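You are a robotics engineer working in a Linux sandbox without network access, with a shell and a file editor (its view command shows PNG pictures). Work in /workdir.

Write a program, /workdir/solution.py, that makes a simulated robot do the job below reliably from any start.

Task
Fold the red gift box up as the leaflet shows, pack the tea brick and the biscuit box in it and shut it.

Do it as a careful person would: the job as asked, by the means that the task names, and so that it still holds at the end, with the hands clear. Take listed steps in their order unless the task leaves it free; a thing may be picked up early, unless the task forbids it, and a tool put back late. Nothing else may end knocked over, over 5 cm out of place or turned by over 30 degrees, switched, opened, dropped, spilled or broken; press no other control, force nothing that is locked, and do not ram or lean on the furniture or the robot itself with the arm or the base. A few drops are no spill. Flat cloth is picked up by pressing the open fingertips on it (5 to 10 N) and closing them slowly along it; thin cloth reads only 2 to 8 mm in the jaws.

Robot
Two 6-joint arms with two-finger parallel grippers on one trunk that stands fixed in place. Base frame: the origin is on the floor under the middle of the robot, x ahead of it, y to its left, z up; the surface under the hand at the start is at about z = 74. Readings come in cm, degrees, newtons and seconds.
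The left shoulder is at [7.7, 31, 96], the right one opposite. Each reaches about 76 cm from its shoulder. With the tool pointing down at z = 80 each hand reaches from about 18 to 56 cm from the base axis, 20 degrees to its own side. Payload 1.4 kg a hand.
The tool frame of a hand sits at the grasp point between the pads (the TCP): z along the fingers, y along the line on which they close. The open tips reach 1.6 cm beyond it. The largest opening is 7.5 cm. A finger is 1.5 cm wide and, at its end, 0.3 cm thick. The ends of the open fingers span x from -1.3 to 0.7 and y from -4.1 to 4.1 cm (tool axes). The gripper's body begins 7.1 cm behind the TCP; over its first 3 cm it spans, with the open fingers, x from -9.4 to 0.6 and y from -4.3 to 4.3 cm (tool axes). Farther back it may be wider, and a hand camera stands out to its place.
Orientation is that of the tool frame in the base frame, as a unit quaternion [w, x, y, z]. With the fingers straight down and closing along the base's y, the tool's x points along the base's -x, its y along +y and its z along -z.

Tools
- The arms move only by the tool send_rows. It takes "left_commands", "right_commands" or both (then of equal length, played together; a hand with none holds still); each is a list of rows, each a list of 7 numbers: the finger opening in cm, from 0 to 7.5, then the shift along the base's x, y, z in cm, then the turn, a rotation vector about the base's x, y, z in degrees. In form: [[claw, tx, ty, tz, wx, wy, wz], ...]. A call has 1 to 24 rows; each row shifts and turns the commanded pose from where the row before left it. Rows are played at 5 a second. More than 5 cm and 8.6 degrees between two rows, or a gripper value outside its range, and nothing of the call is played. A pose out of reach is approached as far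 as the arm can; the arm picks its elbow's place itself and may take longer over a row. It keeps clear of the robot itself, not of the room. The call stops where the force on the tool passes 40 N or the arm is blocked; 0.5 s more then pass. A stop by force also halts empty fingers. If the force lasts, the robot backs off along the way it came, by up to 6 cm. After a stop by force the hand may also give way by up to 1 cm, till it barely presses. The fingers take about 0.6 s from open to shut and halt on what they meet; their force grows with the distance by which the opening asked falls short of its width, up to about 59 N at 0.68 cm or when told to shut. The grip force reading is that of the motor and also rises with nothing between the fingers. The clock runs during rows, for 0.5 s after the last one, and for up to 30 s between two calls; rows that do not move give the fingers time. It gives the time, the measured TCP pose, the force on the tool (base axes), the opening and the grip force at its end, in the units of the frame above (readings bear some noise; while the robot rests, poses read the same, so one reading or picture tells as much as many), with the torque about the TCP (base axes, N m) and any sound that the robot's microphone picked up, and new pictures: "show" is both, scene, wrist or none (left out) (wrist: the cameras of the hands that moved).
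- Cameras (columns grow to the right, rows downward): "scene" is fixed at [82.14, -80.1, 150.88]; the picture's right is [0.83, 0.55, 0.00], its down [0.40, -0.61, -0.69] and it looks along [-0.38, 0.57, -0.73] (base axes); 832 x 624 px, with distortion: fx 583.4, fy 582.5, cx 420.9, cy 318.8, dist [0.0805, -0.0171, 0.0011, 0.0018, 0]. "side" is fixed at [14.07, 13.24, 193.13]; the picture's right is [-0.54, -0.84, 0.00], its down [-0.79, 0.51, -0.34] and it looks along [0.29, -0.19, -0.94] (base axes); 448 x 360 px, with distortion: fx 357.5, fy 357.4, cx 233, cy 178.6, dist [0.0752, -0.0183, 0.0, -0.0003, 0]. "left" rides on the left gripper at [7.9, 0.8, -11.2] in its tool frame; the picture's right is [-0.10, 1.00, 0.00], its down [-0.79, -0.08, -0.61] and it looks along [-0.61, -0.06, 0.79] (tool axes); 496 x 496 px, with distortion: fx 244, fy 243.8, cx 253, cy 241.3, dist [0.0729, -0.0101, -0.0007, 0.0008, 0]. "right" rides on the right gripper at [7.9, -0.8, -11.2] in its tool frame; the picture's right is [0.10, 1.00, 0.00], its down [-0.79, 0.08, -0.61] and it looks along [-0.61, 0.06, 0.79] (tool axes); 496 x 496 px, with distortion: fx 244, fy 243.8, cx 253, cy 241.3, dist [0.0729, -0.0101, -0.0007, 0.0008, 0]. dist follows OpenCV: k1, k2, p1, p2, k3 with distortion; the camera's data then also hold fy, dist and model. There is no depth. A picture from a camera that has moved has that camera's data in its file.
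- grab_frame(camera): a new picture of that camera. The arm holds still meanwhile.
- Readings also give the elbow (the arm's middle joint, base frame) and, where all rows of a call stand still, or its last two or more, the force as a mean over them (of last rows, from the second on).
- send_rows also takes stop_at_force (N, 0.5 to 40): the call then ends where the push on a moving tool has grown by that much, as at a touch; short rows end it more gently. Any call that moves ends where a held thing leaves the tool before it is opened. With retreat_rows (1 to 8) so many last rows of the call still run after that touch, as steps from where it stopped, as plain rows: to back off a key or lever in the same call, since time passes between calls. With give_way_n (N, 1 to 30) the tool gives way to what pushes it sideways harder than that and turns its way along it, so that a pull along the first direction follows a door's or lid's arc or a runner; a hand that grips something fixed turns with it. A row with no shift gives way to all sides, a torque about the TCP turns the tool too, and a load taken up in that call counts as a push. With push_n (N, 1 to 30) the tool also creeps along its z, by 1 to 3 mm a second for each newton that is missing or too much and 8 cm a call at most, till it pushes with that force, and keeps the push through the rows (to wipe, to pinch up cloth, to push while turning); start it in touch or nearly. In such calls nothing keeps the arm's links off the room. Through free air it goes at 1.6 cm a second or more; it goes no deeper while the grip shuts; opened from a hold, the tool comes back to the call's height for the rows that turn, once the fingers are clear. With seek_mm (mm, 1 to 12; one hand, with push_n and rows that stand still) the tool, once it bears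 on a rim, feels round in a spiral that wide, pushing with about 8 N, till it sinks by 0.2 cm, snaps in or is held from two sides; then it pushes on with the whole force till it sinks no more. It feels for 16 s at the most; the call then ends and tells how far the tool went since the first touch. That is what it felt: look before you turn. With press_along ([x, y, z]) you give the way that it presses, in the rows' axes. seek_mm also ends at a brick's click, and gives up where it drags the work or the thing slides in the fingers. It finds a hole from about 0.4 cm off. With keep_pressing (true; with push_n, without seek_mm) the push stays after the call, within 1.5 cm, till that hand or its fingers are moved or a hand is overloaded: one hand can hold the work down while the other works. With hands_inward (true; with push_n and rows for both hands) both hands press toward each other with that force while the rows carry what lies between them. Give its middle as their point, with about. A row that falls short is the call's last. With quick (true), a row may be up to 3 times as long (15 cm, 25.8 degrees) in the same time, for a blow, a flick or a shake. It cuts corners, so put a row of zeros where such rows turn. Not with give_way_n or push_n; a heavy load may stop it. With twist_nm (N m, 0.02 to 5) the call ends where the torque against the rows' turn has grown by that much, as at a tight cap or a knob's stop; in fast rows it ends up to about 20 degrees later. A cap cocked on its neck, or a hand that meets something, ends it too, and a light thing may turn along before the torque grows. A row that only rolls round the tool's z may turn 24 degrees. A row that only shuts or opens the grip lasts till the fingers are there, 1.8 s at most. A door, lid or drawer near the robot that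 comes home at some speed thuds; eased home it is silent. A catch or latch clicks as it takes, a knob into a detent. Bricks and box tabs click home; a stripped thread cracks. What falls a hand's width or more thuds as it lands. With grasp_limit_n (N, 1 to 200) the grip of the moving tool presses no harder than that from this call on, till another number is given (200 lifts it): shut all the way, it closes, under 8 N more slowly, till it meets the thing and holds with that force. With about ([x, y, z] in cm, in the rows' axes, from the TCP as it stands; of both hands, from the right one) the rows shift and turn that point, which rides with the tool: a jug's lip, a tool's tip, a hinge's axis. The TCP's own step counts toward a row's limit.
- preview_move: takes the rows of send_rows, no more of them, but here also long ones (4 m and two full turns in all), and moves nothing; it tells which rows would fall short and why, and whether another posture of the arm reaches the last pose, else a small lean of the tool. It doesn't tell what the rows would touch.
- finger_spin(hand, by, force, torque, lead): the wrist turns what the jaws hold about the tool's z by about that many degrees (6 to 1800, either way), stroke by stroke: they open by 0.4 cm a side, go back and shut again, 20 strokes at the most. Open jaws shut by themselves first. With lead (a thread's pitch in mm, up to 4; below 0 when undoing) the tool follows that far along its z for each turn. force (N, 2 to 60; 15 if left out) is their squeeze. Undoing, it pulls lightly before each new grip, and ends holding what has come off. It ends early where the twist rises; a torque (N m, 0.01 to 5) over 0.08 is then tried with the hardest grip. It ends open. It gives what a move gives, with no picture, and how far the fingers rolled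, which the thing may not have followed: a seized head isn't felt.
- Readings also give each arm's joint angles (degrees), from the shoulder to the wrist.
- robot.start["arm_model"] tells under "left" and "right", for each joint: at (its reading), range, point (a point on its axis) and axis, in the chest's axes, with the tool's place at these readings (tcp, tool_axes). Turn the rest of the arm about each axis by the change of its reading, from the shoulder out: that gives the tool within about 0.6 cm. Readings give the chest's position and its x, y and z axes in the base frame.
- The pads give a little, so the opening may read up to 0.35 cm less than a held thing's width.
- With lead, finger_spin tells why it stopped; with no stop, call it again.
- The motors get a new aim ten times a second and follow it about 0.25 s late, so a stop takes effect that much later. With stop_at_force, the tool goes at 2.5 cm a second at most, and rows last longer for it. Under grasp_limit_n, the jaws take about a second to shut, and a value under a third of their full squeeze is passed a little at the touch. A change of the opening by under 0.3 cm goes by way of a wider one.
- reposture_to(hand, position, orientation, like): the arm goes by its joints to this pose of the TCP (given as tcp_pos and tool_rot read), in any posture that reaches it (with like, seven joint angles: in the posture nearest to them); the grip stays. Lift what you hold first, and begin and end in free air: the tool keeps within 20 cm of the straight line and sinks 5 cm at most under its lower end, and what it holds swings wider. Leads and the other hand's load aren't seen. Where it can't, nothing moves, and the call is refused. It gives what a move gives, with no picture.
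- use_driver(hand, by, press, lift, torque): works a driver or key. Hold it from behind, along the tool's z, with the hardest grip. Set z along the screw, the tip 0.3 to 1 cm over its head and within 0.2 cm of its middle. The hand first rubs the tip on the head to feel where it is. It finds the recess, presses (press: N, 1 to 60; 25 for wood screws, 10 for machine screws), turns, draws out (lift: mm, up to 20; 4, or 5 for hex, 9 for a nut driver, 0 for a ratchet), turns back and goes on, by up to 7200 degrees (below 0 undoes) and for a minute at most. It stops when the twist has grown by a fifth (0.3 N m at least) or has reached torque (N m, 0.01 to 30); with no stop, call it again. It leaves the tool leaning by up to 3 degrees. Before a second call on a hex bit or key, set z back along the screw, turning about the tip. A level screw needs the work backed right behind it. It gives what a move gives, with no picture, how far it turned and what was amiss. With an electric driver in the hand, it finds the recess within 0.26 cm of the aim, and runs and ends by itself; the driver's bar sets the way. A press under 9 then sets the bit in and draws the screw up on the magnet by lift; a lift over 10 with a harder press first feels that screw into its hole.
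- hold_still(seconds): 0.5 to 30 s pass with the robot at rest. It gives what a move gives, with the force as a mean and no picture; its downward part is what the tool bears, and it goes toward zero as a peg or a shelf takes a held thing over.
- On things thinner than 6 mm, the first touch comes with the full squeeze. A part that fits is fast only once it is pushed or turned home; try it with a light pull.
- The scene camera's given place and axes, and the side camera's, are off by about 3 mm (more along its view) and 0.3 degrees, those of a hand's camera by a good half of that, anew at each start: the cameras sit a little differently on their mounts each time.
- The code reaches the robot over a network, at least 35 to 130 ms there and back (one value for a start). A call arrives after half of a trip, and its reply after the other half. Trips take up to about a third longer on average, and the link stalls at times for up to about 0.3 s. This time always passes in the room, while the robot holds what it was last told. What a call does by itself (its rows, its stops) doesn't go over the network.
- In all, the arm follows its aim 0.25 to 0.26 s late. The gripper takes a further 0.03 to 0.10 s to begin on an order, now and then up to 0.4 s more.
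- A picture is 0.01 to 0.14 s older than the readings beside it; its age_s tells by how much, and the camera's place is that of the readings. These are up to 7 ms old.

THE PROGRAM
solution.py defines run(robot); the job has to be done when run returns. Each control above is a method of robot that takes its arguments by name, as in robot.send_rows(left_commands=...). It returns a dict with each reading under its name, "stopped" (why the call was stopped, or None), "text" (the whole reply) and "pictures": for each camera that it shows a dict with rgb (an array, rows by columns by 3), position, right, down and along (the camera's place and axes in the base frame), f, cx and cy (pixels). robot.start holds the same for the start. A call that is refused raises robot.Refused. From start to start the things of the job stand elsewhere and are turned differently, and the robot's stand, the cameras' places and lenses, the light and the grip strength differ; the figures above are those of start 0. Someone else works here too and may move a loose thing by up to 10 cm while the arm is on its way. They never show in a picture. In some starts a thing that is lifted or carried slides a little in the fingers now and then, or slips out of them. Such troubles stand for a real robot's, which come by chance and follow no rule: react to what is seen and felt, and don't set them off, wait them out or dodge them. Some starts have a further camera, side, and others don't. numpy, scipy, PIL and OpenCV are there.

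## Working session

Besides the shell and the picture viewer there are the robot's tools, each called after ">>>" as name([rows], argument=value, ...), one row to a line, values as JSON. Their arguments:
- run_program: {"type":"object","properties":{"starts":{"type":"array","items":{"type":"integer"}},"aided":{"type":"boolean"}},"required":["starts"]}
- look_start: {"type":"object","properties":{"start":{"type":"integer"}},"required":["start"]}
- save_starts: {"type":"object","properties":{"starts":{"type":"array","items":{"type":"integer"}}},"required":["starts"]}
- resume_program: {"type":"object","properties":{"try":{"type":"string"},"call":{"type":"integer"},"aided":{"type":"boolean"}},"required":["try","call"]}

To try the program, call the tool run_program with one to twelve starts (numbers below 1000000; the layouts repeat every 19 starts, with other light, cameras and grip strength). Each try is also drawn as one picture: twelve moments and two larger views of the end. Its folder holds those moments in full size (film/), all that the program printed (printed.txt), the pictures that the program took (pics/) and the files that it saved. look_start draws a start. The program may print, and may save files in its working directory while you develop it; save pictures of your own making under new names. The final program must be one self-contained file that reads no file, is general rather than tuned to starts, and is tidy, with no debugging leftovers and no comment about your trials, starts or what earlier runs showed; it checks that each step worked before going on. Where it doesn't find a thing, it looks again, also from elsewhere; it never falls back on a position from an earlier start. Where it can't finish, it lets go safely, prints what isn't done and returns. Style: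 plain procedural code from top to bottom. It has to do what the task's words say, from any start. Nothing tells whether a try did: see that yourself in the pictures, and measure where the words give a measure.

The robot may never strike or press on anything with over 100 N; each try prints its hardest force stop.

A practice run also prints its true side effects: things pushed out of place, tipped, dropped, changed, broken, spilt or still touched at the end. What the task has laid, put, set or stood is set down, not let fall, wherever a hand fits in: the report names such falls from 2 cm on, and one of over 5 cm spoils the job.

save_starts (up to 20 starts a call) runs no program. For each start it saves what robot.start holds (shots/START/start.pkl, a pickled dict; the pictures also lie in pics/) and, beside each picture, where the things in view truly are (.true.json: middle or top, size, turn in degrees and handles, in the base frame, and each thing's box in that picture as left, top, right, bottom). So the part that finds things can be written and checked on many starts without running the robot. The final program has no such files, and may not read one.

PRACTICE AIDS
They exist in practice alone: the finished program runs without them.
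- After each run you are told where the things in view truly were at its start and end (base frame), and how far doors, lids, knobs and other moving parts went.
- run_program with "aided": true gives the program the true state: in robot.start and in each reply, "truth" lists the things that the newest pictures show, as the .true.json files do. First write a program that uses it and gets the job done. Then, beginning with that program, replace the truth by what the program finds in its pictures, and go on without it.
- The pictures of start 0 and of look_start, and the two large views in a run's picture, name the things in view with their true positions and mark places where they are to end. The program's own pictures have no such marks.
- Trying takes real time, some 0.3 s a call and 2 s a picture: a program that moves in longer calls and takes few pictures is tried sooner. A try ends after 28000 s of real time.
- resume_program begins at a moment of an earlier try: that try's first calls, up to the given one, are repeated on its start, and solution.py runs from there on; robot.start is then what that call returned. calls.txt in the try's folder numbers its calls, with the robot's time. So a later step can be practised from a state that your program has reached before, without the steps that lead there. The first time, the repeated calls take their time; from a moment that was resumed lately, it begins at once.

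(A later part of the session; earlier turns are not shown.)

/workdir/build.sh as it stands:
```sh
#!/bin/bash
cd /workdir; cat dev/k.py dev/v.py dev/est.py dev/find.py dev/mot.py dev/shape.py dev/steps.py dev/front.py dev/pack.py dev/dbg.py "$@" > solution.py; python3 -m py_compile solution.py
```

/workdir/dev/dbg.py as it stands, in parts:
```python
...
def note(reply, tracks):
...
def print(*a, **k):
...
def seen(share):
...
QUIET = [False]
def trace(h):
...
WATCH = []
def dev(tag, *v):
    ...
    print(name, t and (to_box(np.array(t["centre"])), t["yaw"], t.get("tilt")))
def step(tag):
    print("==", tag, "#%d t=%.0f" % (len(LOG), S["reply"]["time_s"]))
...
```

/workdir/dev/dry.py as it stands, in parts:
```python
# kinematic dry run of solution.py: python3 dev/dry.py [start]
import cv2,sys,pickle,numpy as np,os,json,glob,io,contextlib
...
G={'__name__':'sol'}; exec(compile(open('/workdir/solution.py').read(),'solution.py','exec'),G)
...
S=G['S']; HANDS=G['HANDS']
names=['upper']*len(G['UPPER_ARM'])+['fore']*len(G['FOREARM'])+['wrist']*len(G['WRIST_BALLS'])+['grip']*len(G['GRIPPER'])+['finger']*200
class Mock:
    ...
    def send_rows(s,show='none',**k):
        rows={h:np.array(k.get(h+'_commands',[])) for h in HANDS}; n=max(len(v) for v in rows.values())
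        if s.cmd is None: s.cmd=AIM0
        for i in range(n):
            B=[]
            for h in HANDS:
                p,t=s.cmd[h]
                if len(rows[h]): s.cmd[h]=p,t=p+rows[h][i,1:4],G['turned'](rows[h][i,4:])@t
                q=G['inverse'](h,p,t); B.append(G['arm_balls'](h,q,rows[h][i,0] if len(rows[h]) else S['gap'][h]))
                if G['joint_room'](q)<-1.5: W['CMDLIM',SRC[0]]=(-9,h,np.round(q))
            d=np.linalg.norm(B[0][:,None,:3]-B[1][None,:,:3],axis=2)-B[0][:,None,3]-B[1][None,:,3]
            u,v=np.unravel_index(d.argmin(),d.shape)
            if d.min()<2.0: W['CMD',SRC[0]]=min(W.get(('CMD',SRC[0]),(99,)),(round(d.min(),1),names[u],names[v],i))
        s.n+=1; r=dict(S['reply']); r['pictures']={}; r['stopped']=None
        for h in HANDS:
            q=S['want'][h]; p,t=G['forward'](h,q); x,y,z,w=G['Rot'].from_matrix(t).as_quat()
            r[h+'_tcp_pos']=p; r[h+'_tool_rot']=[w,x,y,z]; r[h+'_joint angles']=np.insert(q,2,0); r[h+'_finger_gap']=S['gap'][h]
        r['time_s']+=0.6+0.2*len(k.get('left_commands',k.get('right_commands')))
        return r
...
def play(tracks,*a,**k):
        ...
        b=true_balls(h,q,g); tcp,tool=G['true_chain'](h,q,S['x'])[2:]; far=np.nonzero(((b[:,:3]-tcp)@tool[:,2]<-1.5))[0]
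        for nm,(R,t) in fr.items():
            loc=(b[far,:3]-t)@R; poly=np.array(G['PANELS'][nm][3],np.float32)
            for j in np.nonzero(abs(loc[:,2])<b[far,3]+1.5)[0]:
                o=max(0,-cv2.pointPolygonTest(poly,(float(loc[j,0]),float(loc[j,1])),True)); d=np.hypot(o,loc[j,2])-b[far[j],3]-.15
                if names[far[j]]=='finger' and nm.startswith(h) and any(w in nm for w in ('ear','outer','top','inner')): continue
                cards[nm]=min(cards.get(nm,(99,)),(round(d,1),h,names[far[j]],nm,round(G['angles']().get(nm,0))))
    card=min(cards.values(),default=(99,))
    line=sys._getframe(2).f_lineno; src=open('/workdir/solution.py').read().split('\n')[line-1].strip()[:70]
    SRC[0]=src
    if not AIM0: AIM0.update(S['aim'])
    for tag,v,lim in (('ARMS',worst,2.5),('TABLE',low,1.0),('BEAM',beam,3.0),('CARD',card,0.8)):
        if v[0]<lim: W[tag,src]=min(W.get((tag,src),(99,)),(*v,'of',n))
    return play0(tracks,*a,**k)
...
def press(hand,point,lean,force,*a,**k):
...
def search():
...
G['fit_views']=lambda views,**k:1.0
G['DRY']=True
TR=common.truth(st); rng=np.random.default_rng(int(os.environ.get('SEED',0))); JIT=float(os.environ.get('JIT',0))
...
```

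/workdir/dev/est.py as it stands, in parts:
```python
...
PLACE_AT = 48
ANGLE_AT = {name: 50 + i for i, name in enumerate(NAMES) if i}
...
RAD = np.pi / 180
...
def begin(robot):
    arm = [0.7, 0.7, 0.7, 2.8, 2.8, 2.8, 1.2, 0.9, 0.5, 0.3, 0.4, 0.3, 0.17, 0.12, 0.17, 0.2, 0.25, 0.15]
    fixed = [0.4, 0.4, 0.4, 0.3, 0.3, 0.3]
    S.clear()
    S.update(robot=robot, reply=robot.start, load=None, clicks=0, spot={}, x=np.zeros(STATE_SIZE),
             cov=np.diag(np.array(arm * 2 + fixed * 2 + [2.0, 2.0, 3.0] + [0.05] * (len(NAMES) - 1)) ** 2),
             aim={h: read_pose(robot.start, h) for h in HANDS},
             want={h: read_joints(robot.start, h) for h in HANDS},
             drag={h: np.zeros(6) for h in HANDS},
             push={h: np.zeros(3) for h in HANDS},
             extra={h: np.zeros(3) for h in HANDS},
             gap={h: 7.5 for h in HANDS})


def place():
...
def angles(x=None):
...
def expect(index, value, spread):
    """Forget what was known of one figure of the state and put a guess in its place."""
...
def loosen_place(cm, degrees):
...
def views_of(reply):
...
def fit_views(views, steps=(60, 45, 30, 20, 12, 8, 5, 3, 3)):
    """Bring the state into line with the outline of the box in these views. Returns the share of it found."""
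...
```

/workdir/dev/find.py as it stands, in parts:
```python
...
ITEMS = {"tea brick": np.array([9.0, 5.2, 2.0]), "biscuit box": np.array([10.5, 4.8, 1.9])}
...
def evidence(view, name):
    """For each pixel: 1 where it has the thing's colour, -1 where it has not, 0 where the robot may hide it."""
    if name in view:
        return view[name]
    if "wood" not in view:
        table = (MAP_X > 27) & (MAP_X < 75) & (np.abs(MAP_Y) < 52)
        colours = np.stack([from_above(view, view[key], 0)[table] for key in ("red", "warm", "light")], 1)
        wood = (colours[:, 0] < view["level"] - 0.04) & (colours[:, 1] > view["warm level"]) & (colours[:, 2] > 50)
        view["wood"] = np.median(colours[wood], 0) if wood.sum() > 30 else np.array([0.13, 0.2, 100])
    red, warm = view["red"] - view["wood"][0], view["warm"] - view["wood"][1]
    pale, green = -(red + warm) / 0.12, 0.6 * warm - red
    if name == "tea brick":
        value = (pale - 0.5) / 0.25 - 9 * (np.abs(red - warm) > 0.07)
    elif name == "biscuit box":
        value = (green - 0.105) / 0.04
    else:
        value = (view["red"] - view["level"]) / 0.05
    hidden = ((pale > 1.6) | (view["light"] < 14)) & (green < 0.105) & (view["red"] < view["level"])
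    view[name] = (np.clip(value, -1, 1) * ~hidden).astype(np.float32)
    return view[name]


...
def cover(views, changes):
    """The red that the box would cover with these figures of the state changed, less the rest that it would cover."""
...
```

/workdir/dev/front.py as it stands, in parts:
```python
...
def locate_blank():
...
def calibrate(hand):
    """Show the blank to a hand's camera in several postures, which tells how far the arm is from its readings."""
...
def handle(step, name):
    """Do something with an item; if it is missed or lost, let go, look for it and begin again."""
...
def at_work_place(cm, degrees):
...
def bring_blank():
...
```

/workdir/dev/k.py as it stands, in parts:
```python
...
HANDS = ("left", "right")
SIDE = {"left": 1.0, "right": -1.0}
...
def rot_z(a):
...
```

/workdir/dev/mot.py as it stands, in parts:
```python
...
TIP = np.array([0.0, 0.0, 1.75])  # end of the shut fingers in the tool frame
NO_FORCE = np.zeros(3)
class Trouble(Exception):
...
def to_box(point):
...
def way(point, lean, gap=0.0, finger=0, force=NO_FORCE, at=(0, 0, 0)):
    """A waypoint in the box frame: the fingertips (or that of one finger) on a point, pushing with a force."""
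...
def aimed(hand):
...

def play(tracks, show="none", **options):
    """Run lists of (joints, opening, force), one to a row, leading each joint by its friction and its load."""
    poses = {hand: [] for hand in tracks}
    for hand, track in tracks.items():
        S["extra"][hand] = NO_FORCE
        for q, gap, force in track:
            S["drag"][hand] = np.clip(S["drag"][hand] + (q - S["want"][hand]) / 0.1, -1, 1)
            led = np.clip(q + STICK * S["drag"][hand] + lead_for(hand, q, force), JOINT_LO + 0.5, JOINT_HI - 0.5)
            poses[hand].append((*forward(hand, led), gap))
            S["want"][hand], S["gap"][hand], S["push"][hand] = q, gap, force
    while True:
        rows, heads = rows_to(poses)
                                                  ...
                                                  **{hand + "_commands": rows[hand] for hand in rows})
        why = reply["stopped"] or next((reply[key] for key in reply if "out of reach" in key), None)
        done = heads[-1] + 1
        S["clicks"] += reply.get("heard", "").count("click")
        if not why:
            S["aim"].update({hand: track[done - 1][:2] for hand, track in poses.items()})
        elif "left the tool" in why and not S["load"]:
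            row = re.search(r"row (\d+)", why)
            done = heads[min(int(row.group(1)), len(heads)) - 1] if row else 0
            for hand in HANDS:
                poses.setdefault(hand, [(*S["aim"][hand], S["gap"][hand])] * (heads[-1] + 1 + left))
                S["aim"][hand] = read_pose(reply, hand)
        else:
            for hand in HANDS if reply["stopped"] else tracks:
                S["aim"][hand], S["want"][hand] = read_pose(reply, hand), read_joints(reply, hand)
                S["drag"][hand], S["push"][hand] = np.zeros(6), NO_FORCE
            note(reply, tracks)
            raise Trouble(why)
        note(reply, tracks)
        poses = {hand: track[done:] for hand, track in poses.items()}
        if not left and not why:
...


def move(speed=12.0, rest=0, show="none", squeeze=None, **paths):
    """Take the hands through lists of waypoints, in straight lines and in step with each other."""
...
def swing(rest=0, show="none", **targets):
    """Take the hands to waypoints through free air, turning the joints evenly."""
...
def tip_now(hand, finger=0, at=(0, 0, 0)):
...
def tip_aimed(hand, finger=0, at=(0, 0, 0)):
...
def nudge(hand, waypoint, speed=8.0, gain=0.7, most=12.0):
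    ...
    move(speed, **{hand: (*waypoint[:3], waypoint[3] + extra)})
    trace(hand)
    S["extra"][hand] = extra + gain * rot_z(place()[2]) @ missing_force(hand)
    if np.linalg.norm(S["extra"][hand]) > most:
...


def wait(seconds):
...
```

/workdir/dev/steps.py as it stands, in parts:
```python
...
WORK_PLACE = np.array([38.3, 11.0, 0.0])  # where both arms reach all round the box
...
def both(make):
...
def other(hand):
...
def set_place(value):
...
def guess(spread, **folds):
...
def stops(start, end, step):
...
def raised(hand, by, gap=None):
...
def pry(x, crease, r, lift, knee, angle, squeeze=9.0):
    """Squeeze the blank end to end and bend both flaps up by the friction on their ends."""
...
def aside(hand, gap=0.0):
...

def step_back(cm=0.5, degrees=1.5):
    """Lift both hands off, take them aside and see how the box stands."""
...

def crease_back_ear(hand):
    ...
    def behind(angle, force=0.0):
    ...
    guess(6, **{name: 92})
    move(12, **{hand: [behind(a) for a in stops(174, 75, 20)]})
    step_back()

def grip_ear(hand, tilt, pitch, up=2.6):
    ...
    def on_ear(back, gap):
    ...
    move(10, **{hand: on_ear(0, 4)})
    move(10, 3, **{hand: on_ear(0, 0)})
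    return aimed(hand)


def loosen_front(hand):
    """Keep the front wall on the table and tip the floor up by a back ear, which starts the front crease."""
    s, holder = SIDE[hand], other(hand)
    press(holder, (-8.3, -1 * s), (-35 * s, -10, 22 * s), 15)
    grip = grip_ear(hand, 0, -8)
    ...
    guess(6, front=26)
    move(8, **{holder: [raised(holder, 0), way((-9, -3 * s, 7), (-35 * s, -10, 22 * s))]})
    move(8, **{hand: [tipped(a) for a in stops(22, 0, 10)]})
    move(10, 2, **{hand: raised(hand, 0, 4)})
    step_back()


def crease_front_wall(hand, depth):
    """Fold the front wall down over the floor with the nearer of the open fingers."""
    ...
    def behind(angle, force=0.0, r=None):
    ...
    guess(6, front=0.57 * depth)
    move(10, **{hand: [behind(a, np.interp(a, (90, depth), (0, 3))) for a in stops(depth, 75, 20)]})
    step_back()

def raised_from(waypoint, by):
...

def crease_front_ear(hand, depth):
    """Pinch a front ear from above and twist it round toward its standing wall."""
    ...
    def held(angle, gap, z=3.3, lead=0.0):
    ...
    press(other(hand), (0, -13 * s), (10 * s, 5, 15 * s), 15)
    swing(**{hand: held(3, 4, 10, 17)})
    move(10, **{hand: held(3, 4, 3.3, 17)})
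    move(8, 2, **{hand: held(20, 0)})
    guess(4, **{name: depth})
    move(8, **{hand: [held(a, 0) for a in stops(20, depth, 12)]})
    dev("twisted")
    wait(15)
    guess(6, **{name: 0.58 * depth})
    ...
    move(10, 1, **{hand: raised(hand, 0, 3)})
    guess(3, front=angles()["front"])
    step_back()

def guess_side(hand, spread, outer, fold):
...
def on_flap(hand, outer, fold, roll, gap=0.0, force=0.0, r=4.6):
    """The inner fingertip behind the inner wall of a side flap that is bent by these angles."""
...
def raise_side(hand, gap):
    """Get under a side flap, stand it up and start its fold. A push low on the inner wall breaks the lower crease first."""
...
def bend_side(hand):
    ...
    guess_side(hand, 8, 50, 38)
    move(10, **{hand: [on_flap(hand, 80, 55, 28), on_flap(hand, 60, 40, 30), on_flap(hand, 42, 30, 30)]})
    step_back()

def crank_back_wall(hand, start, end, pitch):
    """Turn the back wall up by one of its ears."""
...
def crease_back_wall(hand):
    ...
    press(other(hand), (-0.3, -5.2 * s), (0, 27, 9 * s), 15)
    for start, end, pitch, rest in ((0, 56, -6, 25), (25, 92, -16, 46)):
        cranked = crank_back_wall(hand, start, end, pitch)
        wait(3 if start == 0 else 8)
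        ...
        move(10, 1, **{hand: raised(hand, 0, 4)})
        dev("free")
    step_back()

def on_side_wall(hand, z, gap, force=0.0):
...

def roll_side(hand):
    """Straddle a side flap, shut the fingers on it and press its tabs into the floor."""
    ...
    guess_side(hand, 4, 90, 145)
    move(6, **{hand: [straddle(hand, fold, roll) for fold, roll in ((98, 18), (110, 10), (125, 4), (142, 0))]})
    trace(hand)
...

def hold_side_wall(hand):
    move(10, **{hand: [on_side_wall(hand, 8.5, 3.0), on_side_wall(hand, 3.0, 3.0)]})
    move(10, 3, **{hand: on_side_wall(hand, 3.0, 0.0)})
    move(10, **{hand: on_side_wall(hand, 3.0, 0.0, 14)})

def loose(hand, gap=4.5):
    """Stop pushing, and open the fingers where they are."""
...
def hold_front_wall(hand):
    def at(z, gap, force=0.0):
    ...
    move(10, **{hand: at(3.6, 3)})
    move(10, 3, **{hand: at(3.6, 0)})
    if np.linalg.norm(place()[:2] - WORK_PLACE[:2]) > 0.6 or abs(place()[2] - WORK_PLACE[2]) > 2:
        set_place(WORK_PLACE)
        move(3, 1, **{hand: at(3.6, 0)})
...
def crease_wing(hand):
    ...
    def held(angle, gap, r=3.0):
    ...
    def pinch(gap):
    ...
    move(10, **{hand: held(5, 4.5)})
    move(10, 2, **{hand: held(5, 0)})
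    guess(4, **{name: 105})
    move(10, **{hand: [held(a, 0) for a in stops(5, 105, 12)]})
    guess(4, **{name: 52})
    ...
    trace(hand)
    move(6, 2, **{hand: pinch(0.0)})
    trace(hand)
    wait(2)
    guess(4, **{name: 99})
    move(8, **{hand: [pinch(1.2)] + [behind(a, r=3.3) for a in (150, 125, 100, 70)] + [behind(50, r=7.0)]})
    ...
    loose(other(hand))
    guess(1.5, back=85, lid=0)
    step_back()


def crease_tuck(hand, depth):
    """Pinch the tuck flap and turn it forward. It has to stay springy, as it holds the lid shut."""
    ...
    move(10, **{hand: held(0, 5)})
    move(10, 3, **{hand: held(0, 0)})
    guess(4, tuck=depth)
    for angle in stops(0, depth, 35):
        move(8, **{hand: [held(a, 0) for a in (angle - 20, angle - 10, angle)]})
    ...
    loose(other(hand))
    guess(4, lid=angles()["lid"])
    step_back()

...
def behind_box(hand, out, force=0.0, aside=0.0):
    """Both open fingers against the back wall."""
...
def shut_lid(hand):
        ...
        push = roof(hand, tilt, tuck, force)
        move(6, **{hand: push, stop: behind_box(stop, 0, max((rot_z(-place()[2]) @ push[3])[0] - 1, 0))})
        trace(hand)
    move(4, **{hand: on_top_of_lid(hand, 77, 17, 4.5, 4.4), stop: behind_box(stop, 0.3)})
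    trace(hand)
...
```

View /tmp/m.png

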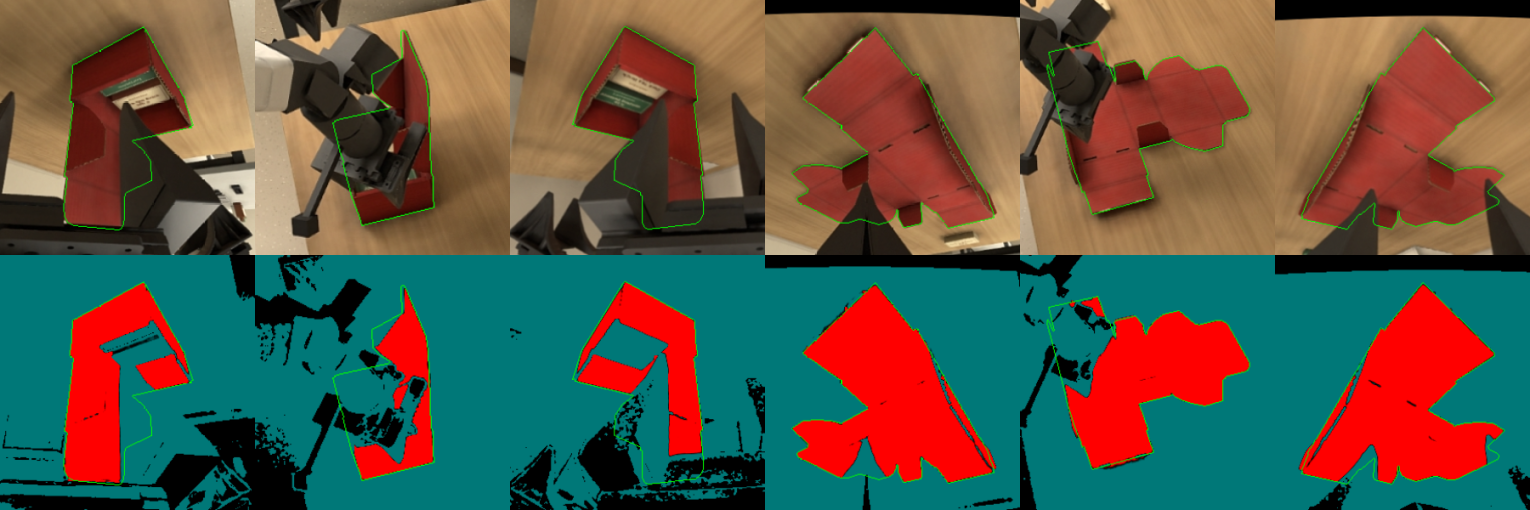

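```bash
cd /workdir; cp dev/steps.py dev/steps_060.py; python3 - <<'E'
import re
def sub(path,*pairs):
    s=open(path).read()
    for a,b in pairs:
        assert a in s,(path,a)
        s=s.replace(a,b)
    open(path,'w').write(s)
sub('dev/find.py',('hidden = ((pale > 1.6) | (view["light"] < 14))','hidden = ((pale > (0.9 if name == "box" else 1.6)) | (view["light"] < 14))'))
sub('dev/est.py',("clicks=0, spot={},","clicks=0, tries=0, spot={}, cut_short=set(),"))
sub('dev/mot.py',('''        why = reply["stopped"] or next((reply[key] for key in reply if "out of reach" in key), None)
        done = heads[-1] + 1
        S["clicks"] += reply.get("heard", "").count("click")
        if not why:
            S["aim"].update({hand: track[done - 1][:2] for hand, track in poses.items()})
''','''        why, done = reply["stopped"], heads[-1] + 1
        S["clicks"] += reply.get("heard", "").count("click")
        if not why:
            S["aim"].update({hand: track[done - 1][:2] for hand, track in poses.items()})
'''),('''            for hand in HANDS if reply["stopped"] else tracks:
''','''            for hand in HANDS:
'''),('''        note(reply, tracks)
        poses = {hand: track[done:]''','''        note(reply, tracks)
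        check_reach(reply)
        poses = {hand: track[done:]'''),
('''def play(''','''def check_reach(reply):
    """Note the hands whose rows were cut short; a little is borne, more ends the step."""
    for key in [key for key in reply if "out of reach" in key]:
        S["cut_short"].update(hand for hand in HANDS if hand in key)
        dev(key + reply[key])
        if any(float(cm) > 1 or float(turn) > 4 for cm, turn in re.findall(r"by ([\\d.]+) cm and ([\\d.]+) deg", reply[key])):
            raise Trouble(key)


def regain_aim():
    """In free air, put the commanded pose of a hand that was cut short back where it is taken to be."""
    while S["cut_short"]:
        hand = S["cut_short"].pop()
        pos, tool = S["aim"][hand]
        S["reply"] = S["robot"].reposture_to(hand=hand, position=pos.tolist(), like=S["reply"][hand + "_joint angles"],
                                             orientation=np.roll(Rot.from_matrix(tool).as_quat(), 1).tolist())
        note(S["reply"], {})


def play('''))
s=open('dev/steps.py').read()
def repl(name,new):
    global s
    m=re.search(r'def %s\(.*?(?=\n\n\ndef |\n\n\n#|\Z)'%name,s,flags=re.S); assert m,name
    s=s[:m.start()]+new.strip('\n')+s[m.end():]
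repl('look','''
def look(*doubted):
    """Fit the box to the last pictures. A doubted panel may stand anywhere, not just where it is expected."""
    views = views_of(S["reply"])
    for name in doubted:
        index, expected = ANGLE_AT[name], angles()[name]
        covers = {angle: cover(views, {index: angle}) for angle in np.arange(expected, -10, -12)}
        best = max(covers, key=covers.get, default=expected)
        dev("doubt " + name, expected, *(c - covers[expected] for c in covers.values()))
        if best != expected and covers[best] > covers[expected] + 12:
            expect(index, best, 7)
    kept = S["x"].copy(), S["cov"].copy()
    share = fit_views(views)
    seen(share)
    if share < 0.3:
        S["x"], S["cov"] = kept
        figures = range(PLACE_AT, PLACE_AT + 3)
        simplex = place() + np.vstack([np.zeros(3), np.diag([4.0, 4.0, 12.0])])
        set_place(minimize(lambda p: -cover(views, dict(zip(figures, p))), place(), method="Nelder-Mead",
                           options={"initial_simplex": simplex, "xatol": 0.3, "fatol": 5}).x)
        loosen_place(1.0, 3.0)
        share = fit_views(views)
        seen(share)
        if share < 0.15:
            raise Trouble("the box is not to be made out")
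''')
repl('step_back','''
def step_back(*doubted):
    """Lift both hands off, take them aside and see how the box stands."""
    move(14, **both(lambda h: [raised(h, 0), raised(h, max(0.0, 9.5 - tip_aimed(h)[2]))]))
    swing(1, "none" if S["cut_short"] else "both", **both(lambda h: aside(h, S["gap"][h])))
    if S["cut_short"]:
        regain_aim()
        swing(1, "both", **both(lambda h: aside(h, S["gap"][h])))
    loosen_place(0.5, 1.5)
    look(*doubted)


def let_go():
    """Stop pushing and open fingers that may hold card."""
    S["load"] = None
    move(10, 2, **both(lambda h: [raised(h, 0), raised(h, 0, max(S["gap"][h], 3.0))]))


def pinched(hand, what, least=0.09):
    dev("pinch " + what, S["reply"][hand + "_finger_gap"] * 100)
    if S["reply"][hand + "_finger_gap"] < least and "DRY" not in globals():
        raise Trouble("the fingers missed the " + what)


def fold(step, hand, name, least):
    """Work a panel till it stays at this angle at least."""
    for S["tries"] in range(3):
        mark(step.__name__ + " " + hand)
        before = angles()[name]
        try:
            step(hand)
        except Trouble as trouble:
            print("%s: %s" % (name, trouble))
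            guess(8, **{name: max(before, min(angles()[name] / 2, least - 5))})
            let_go()
        step_back(name)
        if angles()[name] >= least:
            return
    raise Trouble("the %s does not stay folded" % name)
''')
s=s.replace('''    move(12, **{hand: [behind(a) for a in stops(174, 75, 20)]})
    step_back()''','''    move(12, **{hand: [behind(a) for a in stops(174, 75, 20)]})''')
s=s.replace('''    move(10, 3, **{hand: on_ear(0, 0)})
''','''    move(10, 3, **{hand: on_ear(0, 0)})
    pinched(hand, "back ear")
''')
s=s.replace('''    move(10, 2, **{hand: raised(hand, 0, 4)})
    step_back()''','''    move(10, 2, **{hand: raised(hand, 0, 4)})''')
s=s.replace("press(holder, (-8.3, -1 * s), (-35 * s, -10, 22 * s), 15)","press(holder, (-8.3, -1 * s), FRONT_HOLD * (s, 1, s), 15)").replace("way((-9, -3 * s, 7), (-35 * s, -10, 22 * s))","way((-9, -3 * s, 7), FRONT_HOLD * (s, 1, s))")
s=s.replace("def loosen_front(","FRONT_HOLD = np.array([-50, -10, 22])\n\n\ndef loosen_front(")
s=s.replace('''for a in stops(depth, 75, 20)]})
    step_back()''','''for a in stops(depth, 75, 20)]})
    guess(5, left_front_ear=-13, right_front_ear=-13)''')
s=s.replace("def crease_front_wall(hand, depth):","def crease_front_wall(hand, depth=152):").replace("def crease_front_ear(hand, depth):","def crease_front_ear(hand, depth=152):").replace("def crease_tuck(hand, depth):","def crease_tuck(hand, depth=100):")
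s=s.replace('''    swing(**{hand: held(3, 4, 10, 17)})
    move(10, **{hand: held(3, 4, 3.3, 17)})
    move(8, 2, **{hand: held(20, 0)})
''','''    start = (-12, -32, 15)[S["tries"]]
    swing(**{hand: held(start, 6.5, 10, 20 - start)})
    move(10, **{hand: held(start, 6.5, 3.3, 20 - start)})
    move(8, 2, **{hand: held(20, 0)})
    pinched(hand, name)
''')
s=s.replace('''    dev("twisted")
''','''    pinched(hand, name)
''')
s=s.replace('''    guess(3, front=angles()["front"])
    step_back()''','''    guess(3, front=angles()["front"])''')
s=s.replace('''on_flap(hand, 42, 30, 30)]})
    step_back()''','''on_flap(hand, 42, 30, 30)]})''')
s=s.replace('''        dev("free")
    step_back()''','''        dev("free")''')
s=s.replace('''    for start, end, pitch, rest in ((0, 56, -6, 25), (25, 92, -16, 46)):
''','''    for start, end, pitch, rest in ((0, 56, -6, 25), (25, 92, -16, 46))[int(angles()["back"] > 14):]:
''')
s=s.replace('''    guess(1.5, back=85, lid=0)
    step_back()''','''    guess(1.5, back=85, lid=0)''')
s=s.replace('''    move(10, 2, **{hand: held(5, 0)})
''','''    move(10, 2, **{hand: held(5, 0)})
    pinched(hand, name)
''').replace('''    move(6, 2, **{hand: pinch(0.0)})
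    trace(hand)
''','''    move(6, 2, **{hand: pinch(0.0)})
    trace(hand)
    pinched(hand, name, 0.35)
''')
s=s.replace('''    move(10, 3, **{hand: held(0, 0)})
''','''    move(10, 3, **{hand: held(0, 0)})
    pinched(hand, "tuck flap")
''').replace('''    guess(4, lid=angles()["lid"])
    step_back()''','''    guess(4, lid=angles()["lid"])''')
s=s.replace('''    move(10, 3, **{hand: at(3.6, 0)})
''','''    move(10, 3, **{hand: at(3.6, 0)})
    pinched(hand, "front wall")
''')
s=s.replace('''    trace(hand)
    step_back()''','''    trace(hand)''')
repl('straddle','''
def straddle(hand, outer, fold, roll, r=4.6, spare=0.0):
    """The inner fingertip on the inner wall, and the outer finger against the outer wall."""
    s = SIDE[hand]
    pos, tool = on_flap(hand, outer, fold, roll, r=r)[:2]
    tip = to_box(pos + tool @ TIP)
    across, up = 9.95 - s * tip[1], 6.6 - tip[2]
    if roll > 0:
        gap = (across * np.sin(outer * RAD) + tip[2] * np.cos(outer * RAD)) / np.sin((outer + roll) * RAD)
    else:
        gap = across * np.cos(roll * RAD) - up * np.sin(roll * RAD)
    force = (0, -s * np.interp(fold, (90, 110, 150, 180), (1, 2, 1, 0)), np.interp(fold, (90, 150, 180), (-2, -2.5, -2)))
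    return way(tip, (0, 30, -s * roll), min(gap + spare, 7.5), -int(s), NO_FORCE if spare else force)
''')
repl('roll_side','''
def start_roll(hand):
    """Get a side flap between the open fingers, with its outer wall upright and its inner wall level."""
    a = angles()
    outer, bend = a[hand + " outer"], a[hand + " top"] + a[hand + " inner"]
    if outer < 20 and bend < 50:
        raise_side(hand, 7.5)
        path = [on_flap(hand, 90, 72, 27, 7.5, 3.5, 3.6), on_flap(hand, 90, 90, 25, 7.5, 2)]
    elif bend < 70:
        path = [on_flap(hand, outer - 12, bend - 10, 25, 7.5), on_flap(hand, 90, 40, 25, 7.5, 1),
                on_flap(hand, 90, 70, 25, 7.5, 2), on_flap(hand, 90, 90, 25, 7.5, 2)]
    else:
        path = [straddle(hand, outer, bend - 12, 35, spare=2.5), straddle(hand, outer, bend, 35),
                straddle(hand, (outer + 90) / 2, bend, 28), straddle(hand, 90, bend, 18)]
    if np.linalg.norm(path[0][0] - aimed(hand)[0]) > 6:
        swing(**{hand: raised_from(path[0], 4)})
    guess_side(hand, 4, 90, 90)
    move(8, **{hand: path})
    return max(bend, 90)


def clamp_side(hand):
    """Shut the fingers till the inner wall stands upright. Its tabs rub on the floor, so ease off where it sticks."""
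    move(4, 1, **{hand: on_side_wall(hand, 1.4, 1.9, 2)})
    for squeeze in (0.8, 0.6, 0.4, 0.0, 0.0, 0.0):
        move(4, 2, **{hand: on_side_wall(hand, 1.4, squeeze, 2 if squeeze > 0.7 else -3)})
        trace(hand)
        width = S["reply"][hand + "_finger_gap"]
        if width < 1.1:
            return
        move(4, 1, **{hand: on_side_wall(hand, 1.4, width + 0.3)})
    raise Trouble("the %s inner wall sticks" % hand)


def roll_side(hand):
    """Straddle a side flap, shut the fingers on it and press its tabs into the floor."""
    bend = start_roll(hand)
    guess_side(hand, 4, 90, 145)
    move(6, **{hand: [straddle(hand, 90, a, roll) for a, roll in ((98, 18), (110, 10), (125, 4), (142, 0)) if a > bend]})
    trace(hand)
    wait(7)
    guess_side(hand, 2, 90, 180)
    S["clicks"] = 0
    move(6, **{hand: [straddle(hand, 90, 150, -1, 5.3), straddle(hand, 90, 160, -1, 5.6)]})
    trace(hand)
    clamp_side(hand)
    for _ in range(3):
        move(4, 2, **{hand: [on_side_wall(hand, 1.4, 0.8, force) for force in (3, 15)]})
        trace(hand)
        S["x"][PLACE_AT:PLACE_AT + 2] += rot_z(place()[2])[:2, 1] * (tip_now(hand) - tip_aimed(hand))[1]
        move(4, 1, **{hand: [on_side_wall(hand, 1.4, 0.8, 3), on_side_wall(hand, 1.4, 1.3, 3)]})
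        trace(hand)
        if S["clicks"]:
            break
    move(10, **{hand: [on_side_wall(hand, 1.7, 3.0), on_side_wall(hand, 8.3, 3.0), on_side_wall(hand, 8.0, 0.0)]})
    move(2, 1, **{hand: on_side_wall(hand, 7.1, 0.0, 4)})
    move(2, 1, **{hand: on_side_wall(hand, 7.1, 0.0, 14)})
    trace(hand)
    move(10, **{hand: on_side_wall(hand, 8.5, 0.0)})
    if not S["clicks"] and "DRY" not in globals():
        raise Trouble("the %s wall's tabs did not click" % hand)


def set_side(hand, hold):
    """Roll a side wall in, while the other hand holds the box; a wall that springs open is rolled again."""
    for S["tries"] in range(3):
        mark("roll " + hand)
        try:
            hold(other(hand))
            return roll_side(hand)
        except Trouble as trouble:
            print("%s side wall: %s" % (hand, trouble))
            move(10, 2, **{hand: [raised(hand, 0), raised(hand, 0, 7.0)]})
            move(10, **{hand: raised(hand, max(0.0, 10 - tip_aimed(hand)[2]))})
            release(other(hand))
            guess_side(hand, 6, 90, 180)
            flap = [ANGLE_AT[hand + part] for part in (" outer", " top", " inner")]
            step_back()
            views = views_of(S["reply"])
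            outer, bend = max(((outer, bend) for outer in (3, 30, 45, 57, 70, 90) for bend in (15, 35, 75, 95, 115, 180)),
                              key=lambda pair: cover(views, dict(zip(flap, (pair[0], pair[1] / 2, pair[1] / 2)))))
            guess_side(hand, 6, outer, bend)
            look()
            if bend == 180 and outer == 90:
                return
    raise Trouble("the %s side wall does not stay rolled in" % hand)


def hold_back_wall(hand):
    """Keep the back wall upright by its ear."""
    start = angles()["back"]
    cranked = crank_back_wall(hand, start, 89, start - 42)
    move(8, 1, "both", **{hand: cranked(89, 2)})
    loosen_place(0.7, 2.0)
    look()


def release(hand):
    """Let go of the back wall's ear or of a side wall, and rise clear of it."""
    loose(hand, 4.0)
    move(10, **{hand: way((-1, 9.5 * SIDE[hand], 10), (0, 40, 0), 4.0)})
''')
s=s.replace("    if np.linalg.norm(place()[:2] - WORK_PLACE[:2]) > 0.6 or abs(place()[2] - WORK_PLACE[2]) > 2:","    if not at_work_place(0.6, 2.0):")
s=s.replace('''def hold_side_wall(hand):
''','''def hold_side_wall(hand):
    if tip_aimed(hand)[2] > 9:
        swing(**{hand: on_side_wall(hand, 9.5, 3.0)})
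''')
s=s.replace("stop: behind_box(stop, 0, max((rot_z(-place()[2]) @ push[3])[0] - 1, 0))})","stop: behind_box(stop, 0, max((rot_z(-place()[2]) @ push[3])[0] - 2, 0))})").replace("stop: behind_box(stop, 0.3)})","stop: behind_box(stop, 0.7)})")
open('dev/steps.py','w').write(s)
sub('dev/dbg.py',('def step(tag):','def mark(tag):'))
sub('dev/dry.py',("        if s.cmd is None: s.cmd=AIM0","        if s.cmd is None: s.cmd=AIM0\n        w0=names.index('wrist')"),
("""                if G['joint_room'](q)<-1.5""","""                b=B[-1][w0:]; d=np.hypot(np.maximum(b[:,0]-16,0),np.maximum(b[:,2]-84,0))-b[:,3]
                if d.min()<2.2: W['CMDBEAM',SRC[0]]=min(W.get(('CMDBEAM',SRC[0]),(99,)),(round(d.min(),1),h,names[w0+d.argmin()],i))
                if G['joint_room'](q)<-1.5"""),("line=sys._getframe(2).f_lineno; src=","fr=sys._getframe(2)\n    while fr.f_code.co_name in ('press','nudge','play2'): fr=fr.f_back\n    line=fr.f_lineno; src="),
("G['DRY']=True","G['DRY']=True; G['cover']=lambda v,c:0.0"))
E
cat > dev/e.py <<'E'
def pry_sides():
    for S["tries"] in range(4):
        mark('pry sides')
        bring_blank()
        pry(0, 16.7, 6.65, 3.3, 40, 46)
        for hand in HANDS:
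            guess(1, **{hand + " top": 3, hand + " outer": 0})
            guess(8, **{hand + " inner": 11})
        look()
        if min(angles()[h + " inner"] for h in HANDS) > 6:
            return
    raise Trouble("the side flaps do not lift")


def pry_ears():
    for S["tries"] in range(4):
        mark('pry ears')
        bring_blank()
        pry(8.3, 9.5, 5.47, 2, 20, 34)
        guess(7, left_back_ear=14, right_back_ear=14)
        look()
        if min(angles()[h + " back ear"] for h in HANDS) > 8:
            return
    raise Trouble("the back ears do not lift")


def main():
    WATCH[:]=[]; QUIET[0]=False
    locate_blank()
    if "DRY" not in globals():
        S['cut_short'].add('left'); trace('left'); regain_aim(); trace('left')
    for h in HANDS: calibrate(h)
    for n in ITEMS: handle(park, n)
    pry_sides()
    pry_ears()
    for h in HANDS: fold(crease_back_ear, h, h + " back ear", 78)
    fold(loosen_front, "left", "front", 14)
    fold(crease_front_wall, "left", "front", 74)
    for h in HANDS: fold(crease_front_ear, h, h + " front ear", 78)
    fold(crease_back_wall, "left", "back", 38)
    fold(bend_side, "right", "right outer", 35)
    WATCH[:]=['B','Ro','Rt','Ri']
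    set_side('right', hold_back_wall)
    hold_side_wall('right')
    release('left'); swing(1,'both',left=aside('left')); loosen_place(.4,1); guess(2,back=87); look()
    WATCH[:]=['B','Lo','Lt','Li']
    set_side('left', lambda h: S["tries"] and hold_side_wall(h)); loose('right'); guess(3,back=85); step_back()
    WATCH[:]=['F','B']
    for n in ITEMS:
        mark('pack '+n); handle(pack, n)
    WATCH[:]=['F','B','lid','tuck','Lw','Rw']
    for h in HANDS: fold(crease_wing, h, h + " wing", 80)
    fold(crease_tuck, "right", "tuck", 35)
    fold(shut_lid, "left", "lid", 85)
E
./build.sh dev/e.py; python3 dev/dry.py 11 | cut -c1-150;  CAL=1 SEED=2 python3 dev/dry.py 2 | cut -c1-150
```

```text
dry calls 320 time 674
CARD 0.4 right grip right front ear 88 of 2 | press(other(hand), (-0.3, -5.2 * s), (0, 27, 9 * s), 15)
CARD 0.4 right grip right front ear 88 of 7 | move(14, **both(lambda h: [raised(h, 0), raised(h, max(0.0, 9.5 - tip_
CMDBEAM 1.4 right grip 1 | press(holder, (-8.3, -1 * s), FRONT_HOLD * (s, 1, s), 15)
CMDBEAM 1.4 right grip 0 | swing(**{hand: on_ear(6, 4)})
CMDBEAM 1.4 right grip 0 | move(10, **{hand: on_ear(0, 4)})
CMDBEAM 1.4 right grip 0 | move(10, 3, **{hand: on_ear(0, 0)})
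CMDBEAM 1.4 right grip 0 | move(8, 3, **{hand: [tipped(a, 2.5) for a in stops(0, 58, 10)]})
CMDBEAM 1.4 right grip 0 | move(10, **{hand: [tipped(a, 0.5) for a in stops(58, 22, 10)]})
CMDBEAM 1.8 left grip 2 | move(4, 2, **{hand: [on_side_wall(hand, 1.4, 0.8, force) for force in 
BEAM 2.8 left grip 4 of 5 | move(8, **{hand: behind(start - 12, r=7.3)})
dry calls 321 time 678
CARD 0.4 right grip right front ear 88 of 2 | press(other(hand), (-0.3, -5.2 * s), (0, 27, 9 * s), 15)
CARD 0.4 right grip right front ear 88 of 7 | move(14, **both(lambda h: [raised(h, 0), raised(h, max(0.0, 9.5 - tip_
CMDBEAM 0.7 right grip 1 | press(holder, (-8.3, -1 * s), FRONT_HOLD * (s, 1, s), 15)
CMDBEAM 0.7 right grip 0 | swing(**{hand: on_ear(6, 4)})
CMDBEAM 0.7 right grip 0 | move(10, **{hand: on_ear(0, 4)})
CMDBEAM 0.7 right grip 0 | move(10, 3, **{hand: on_ear(0, 0)})
CMDBEAM 0.7 right grip 0 | move(8, 3, **{hand: [tipped(a, 2.5) for a in stops(0, 58, 10)]})
CMDBEAM 0.7 right grip 0 | move(10, **{hand: [tipped(a, 0.5) for a in stops(58, 22, 10)]})
CMDBEAM 0.9 left grip 2 | move(4, 2, **{hand: [on_side_wall(hand, 1.4, 0.8, force) for force in 
CMDBEAM 1.2 left grip 4 | move(8, **{hand: behind(start - 12, r=7.3)})
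```

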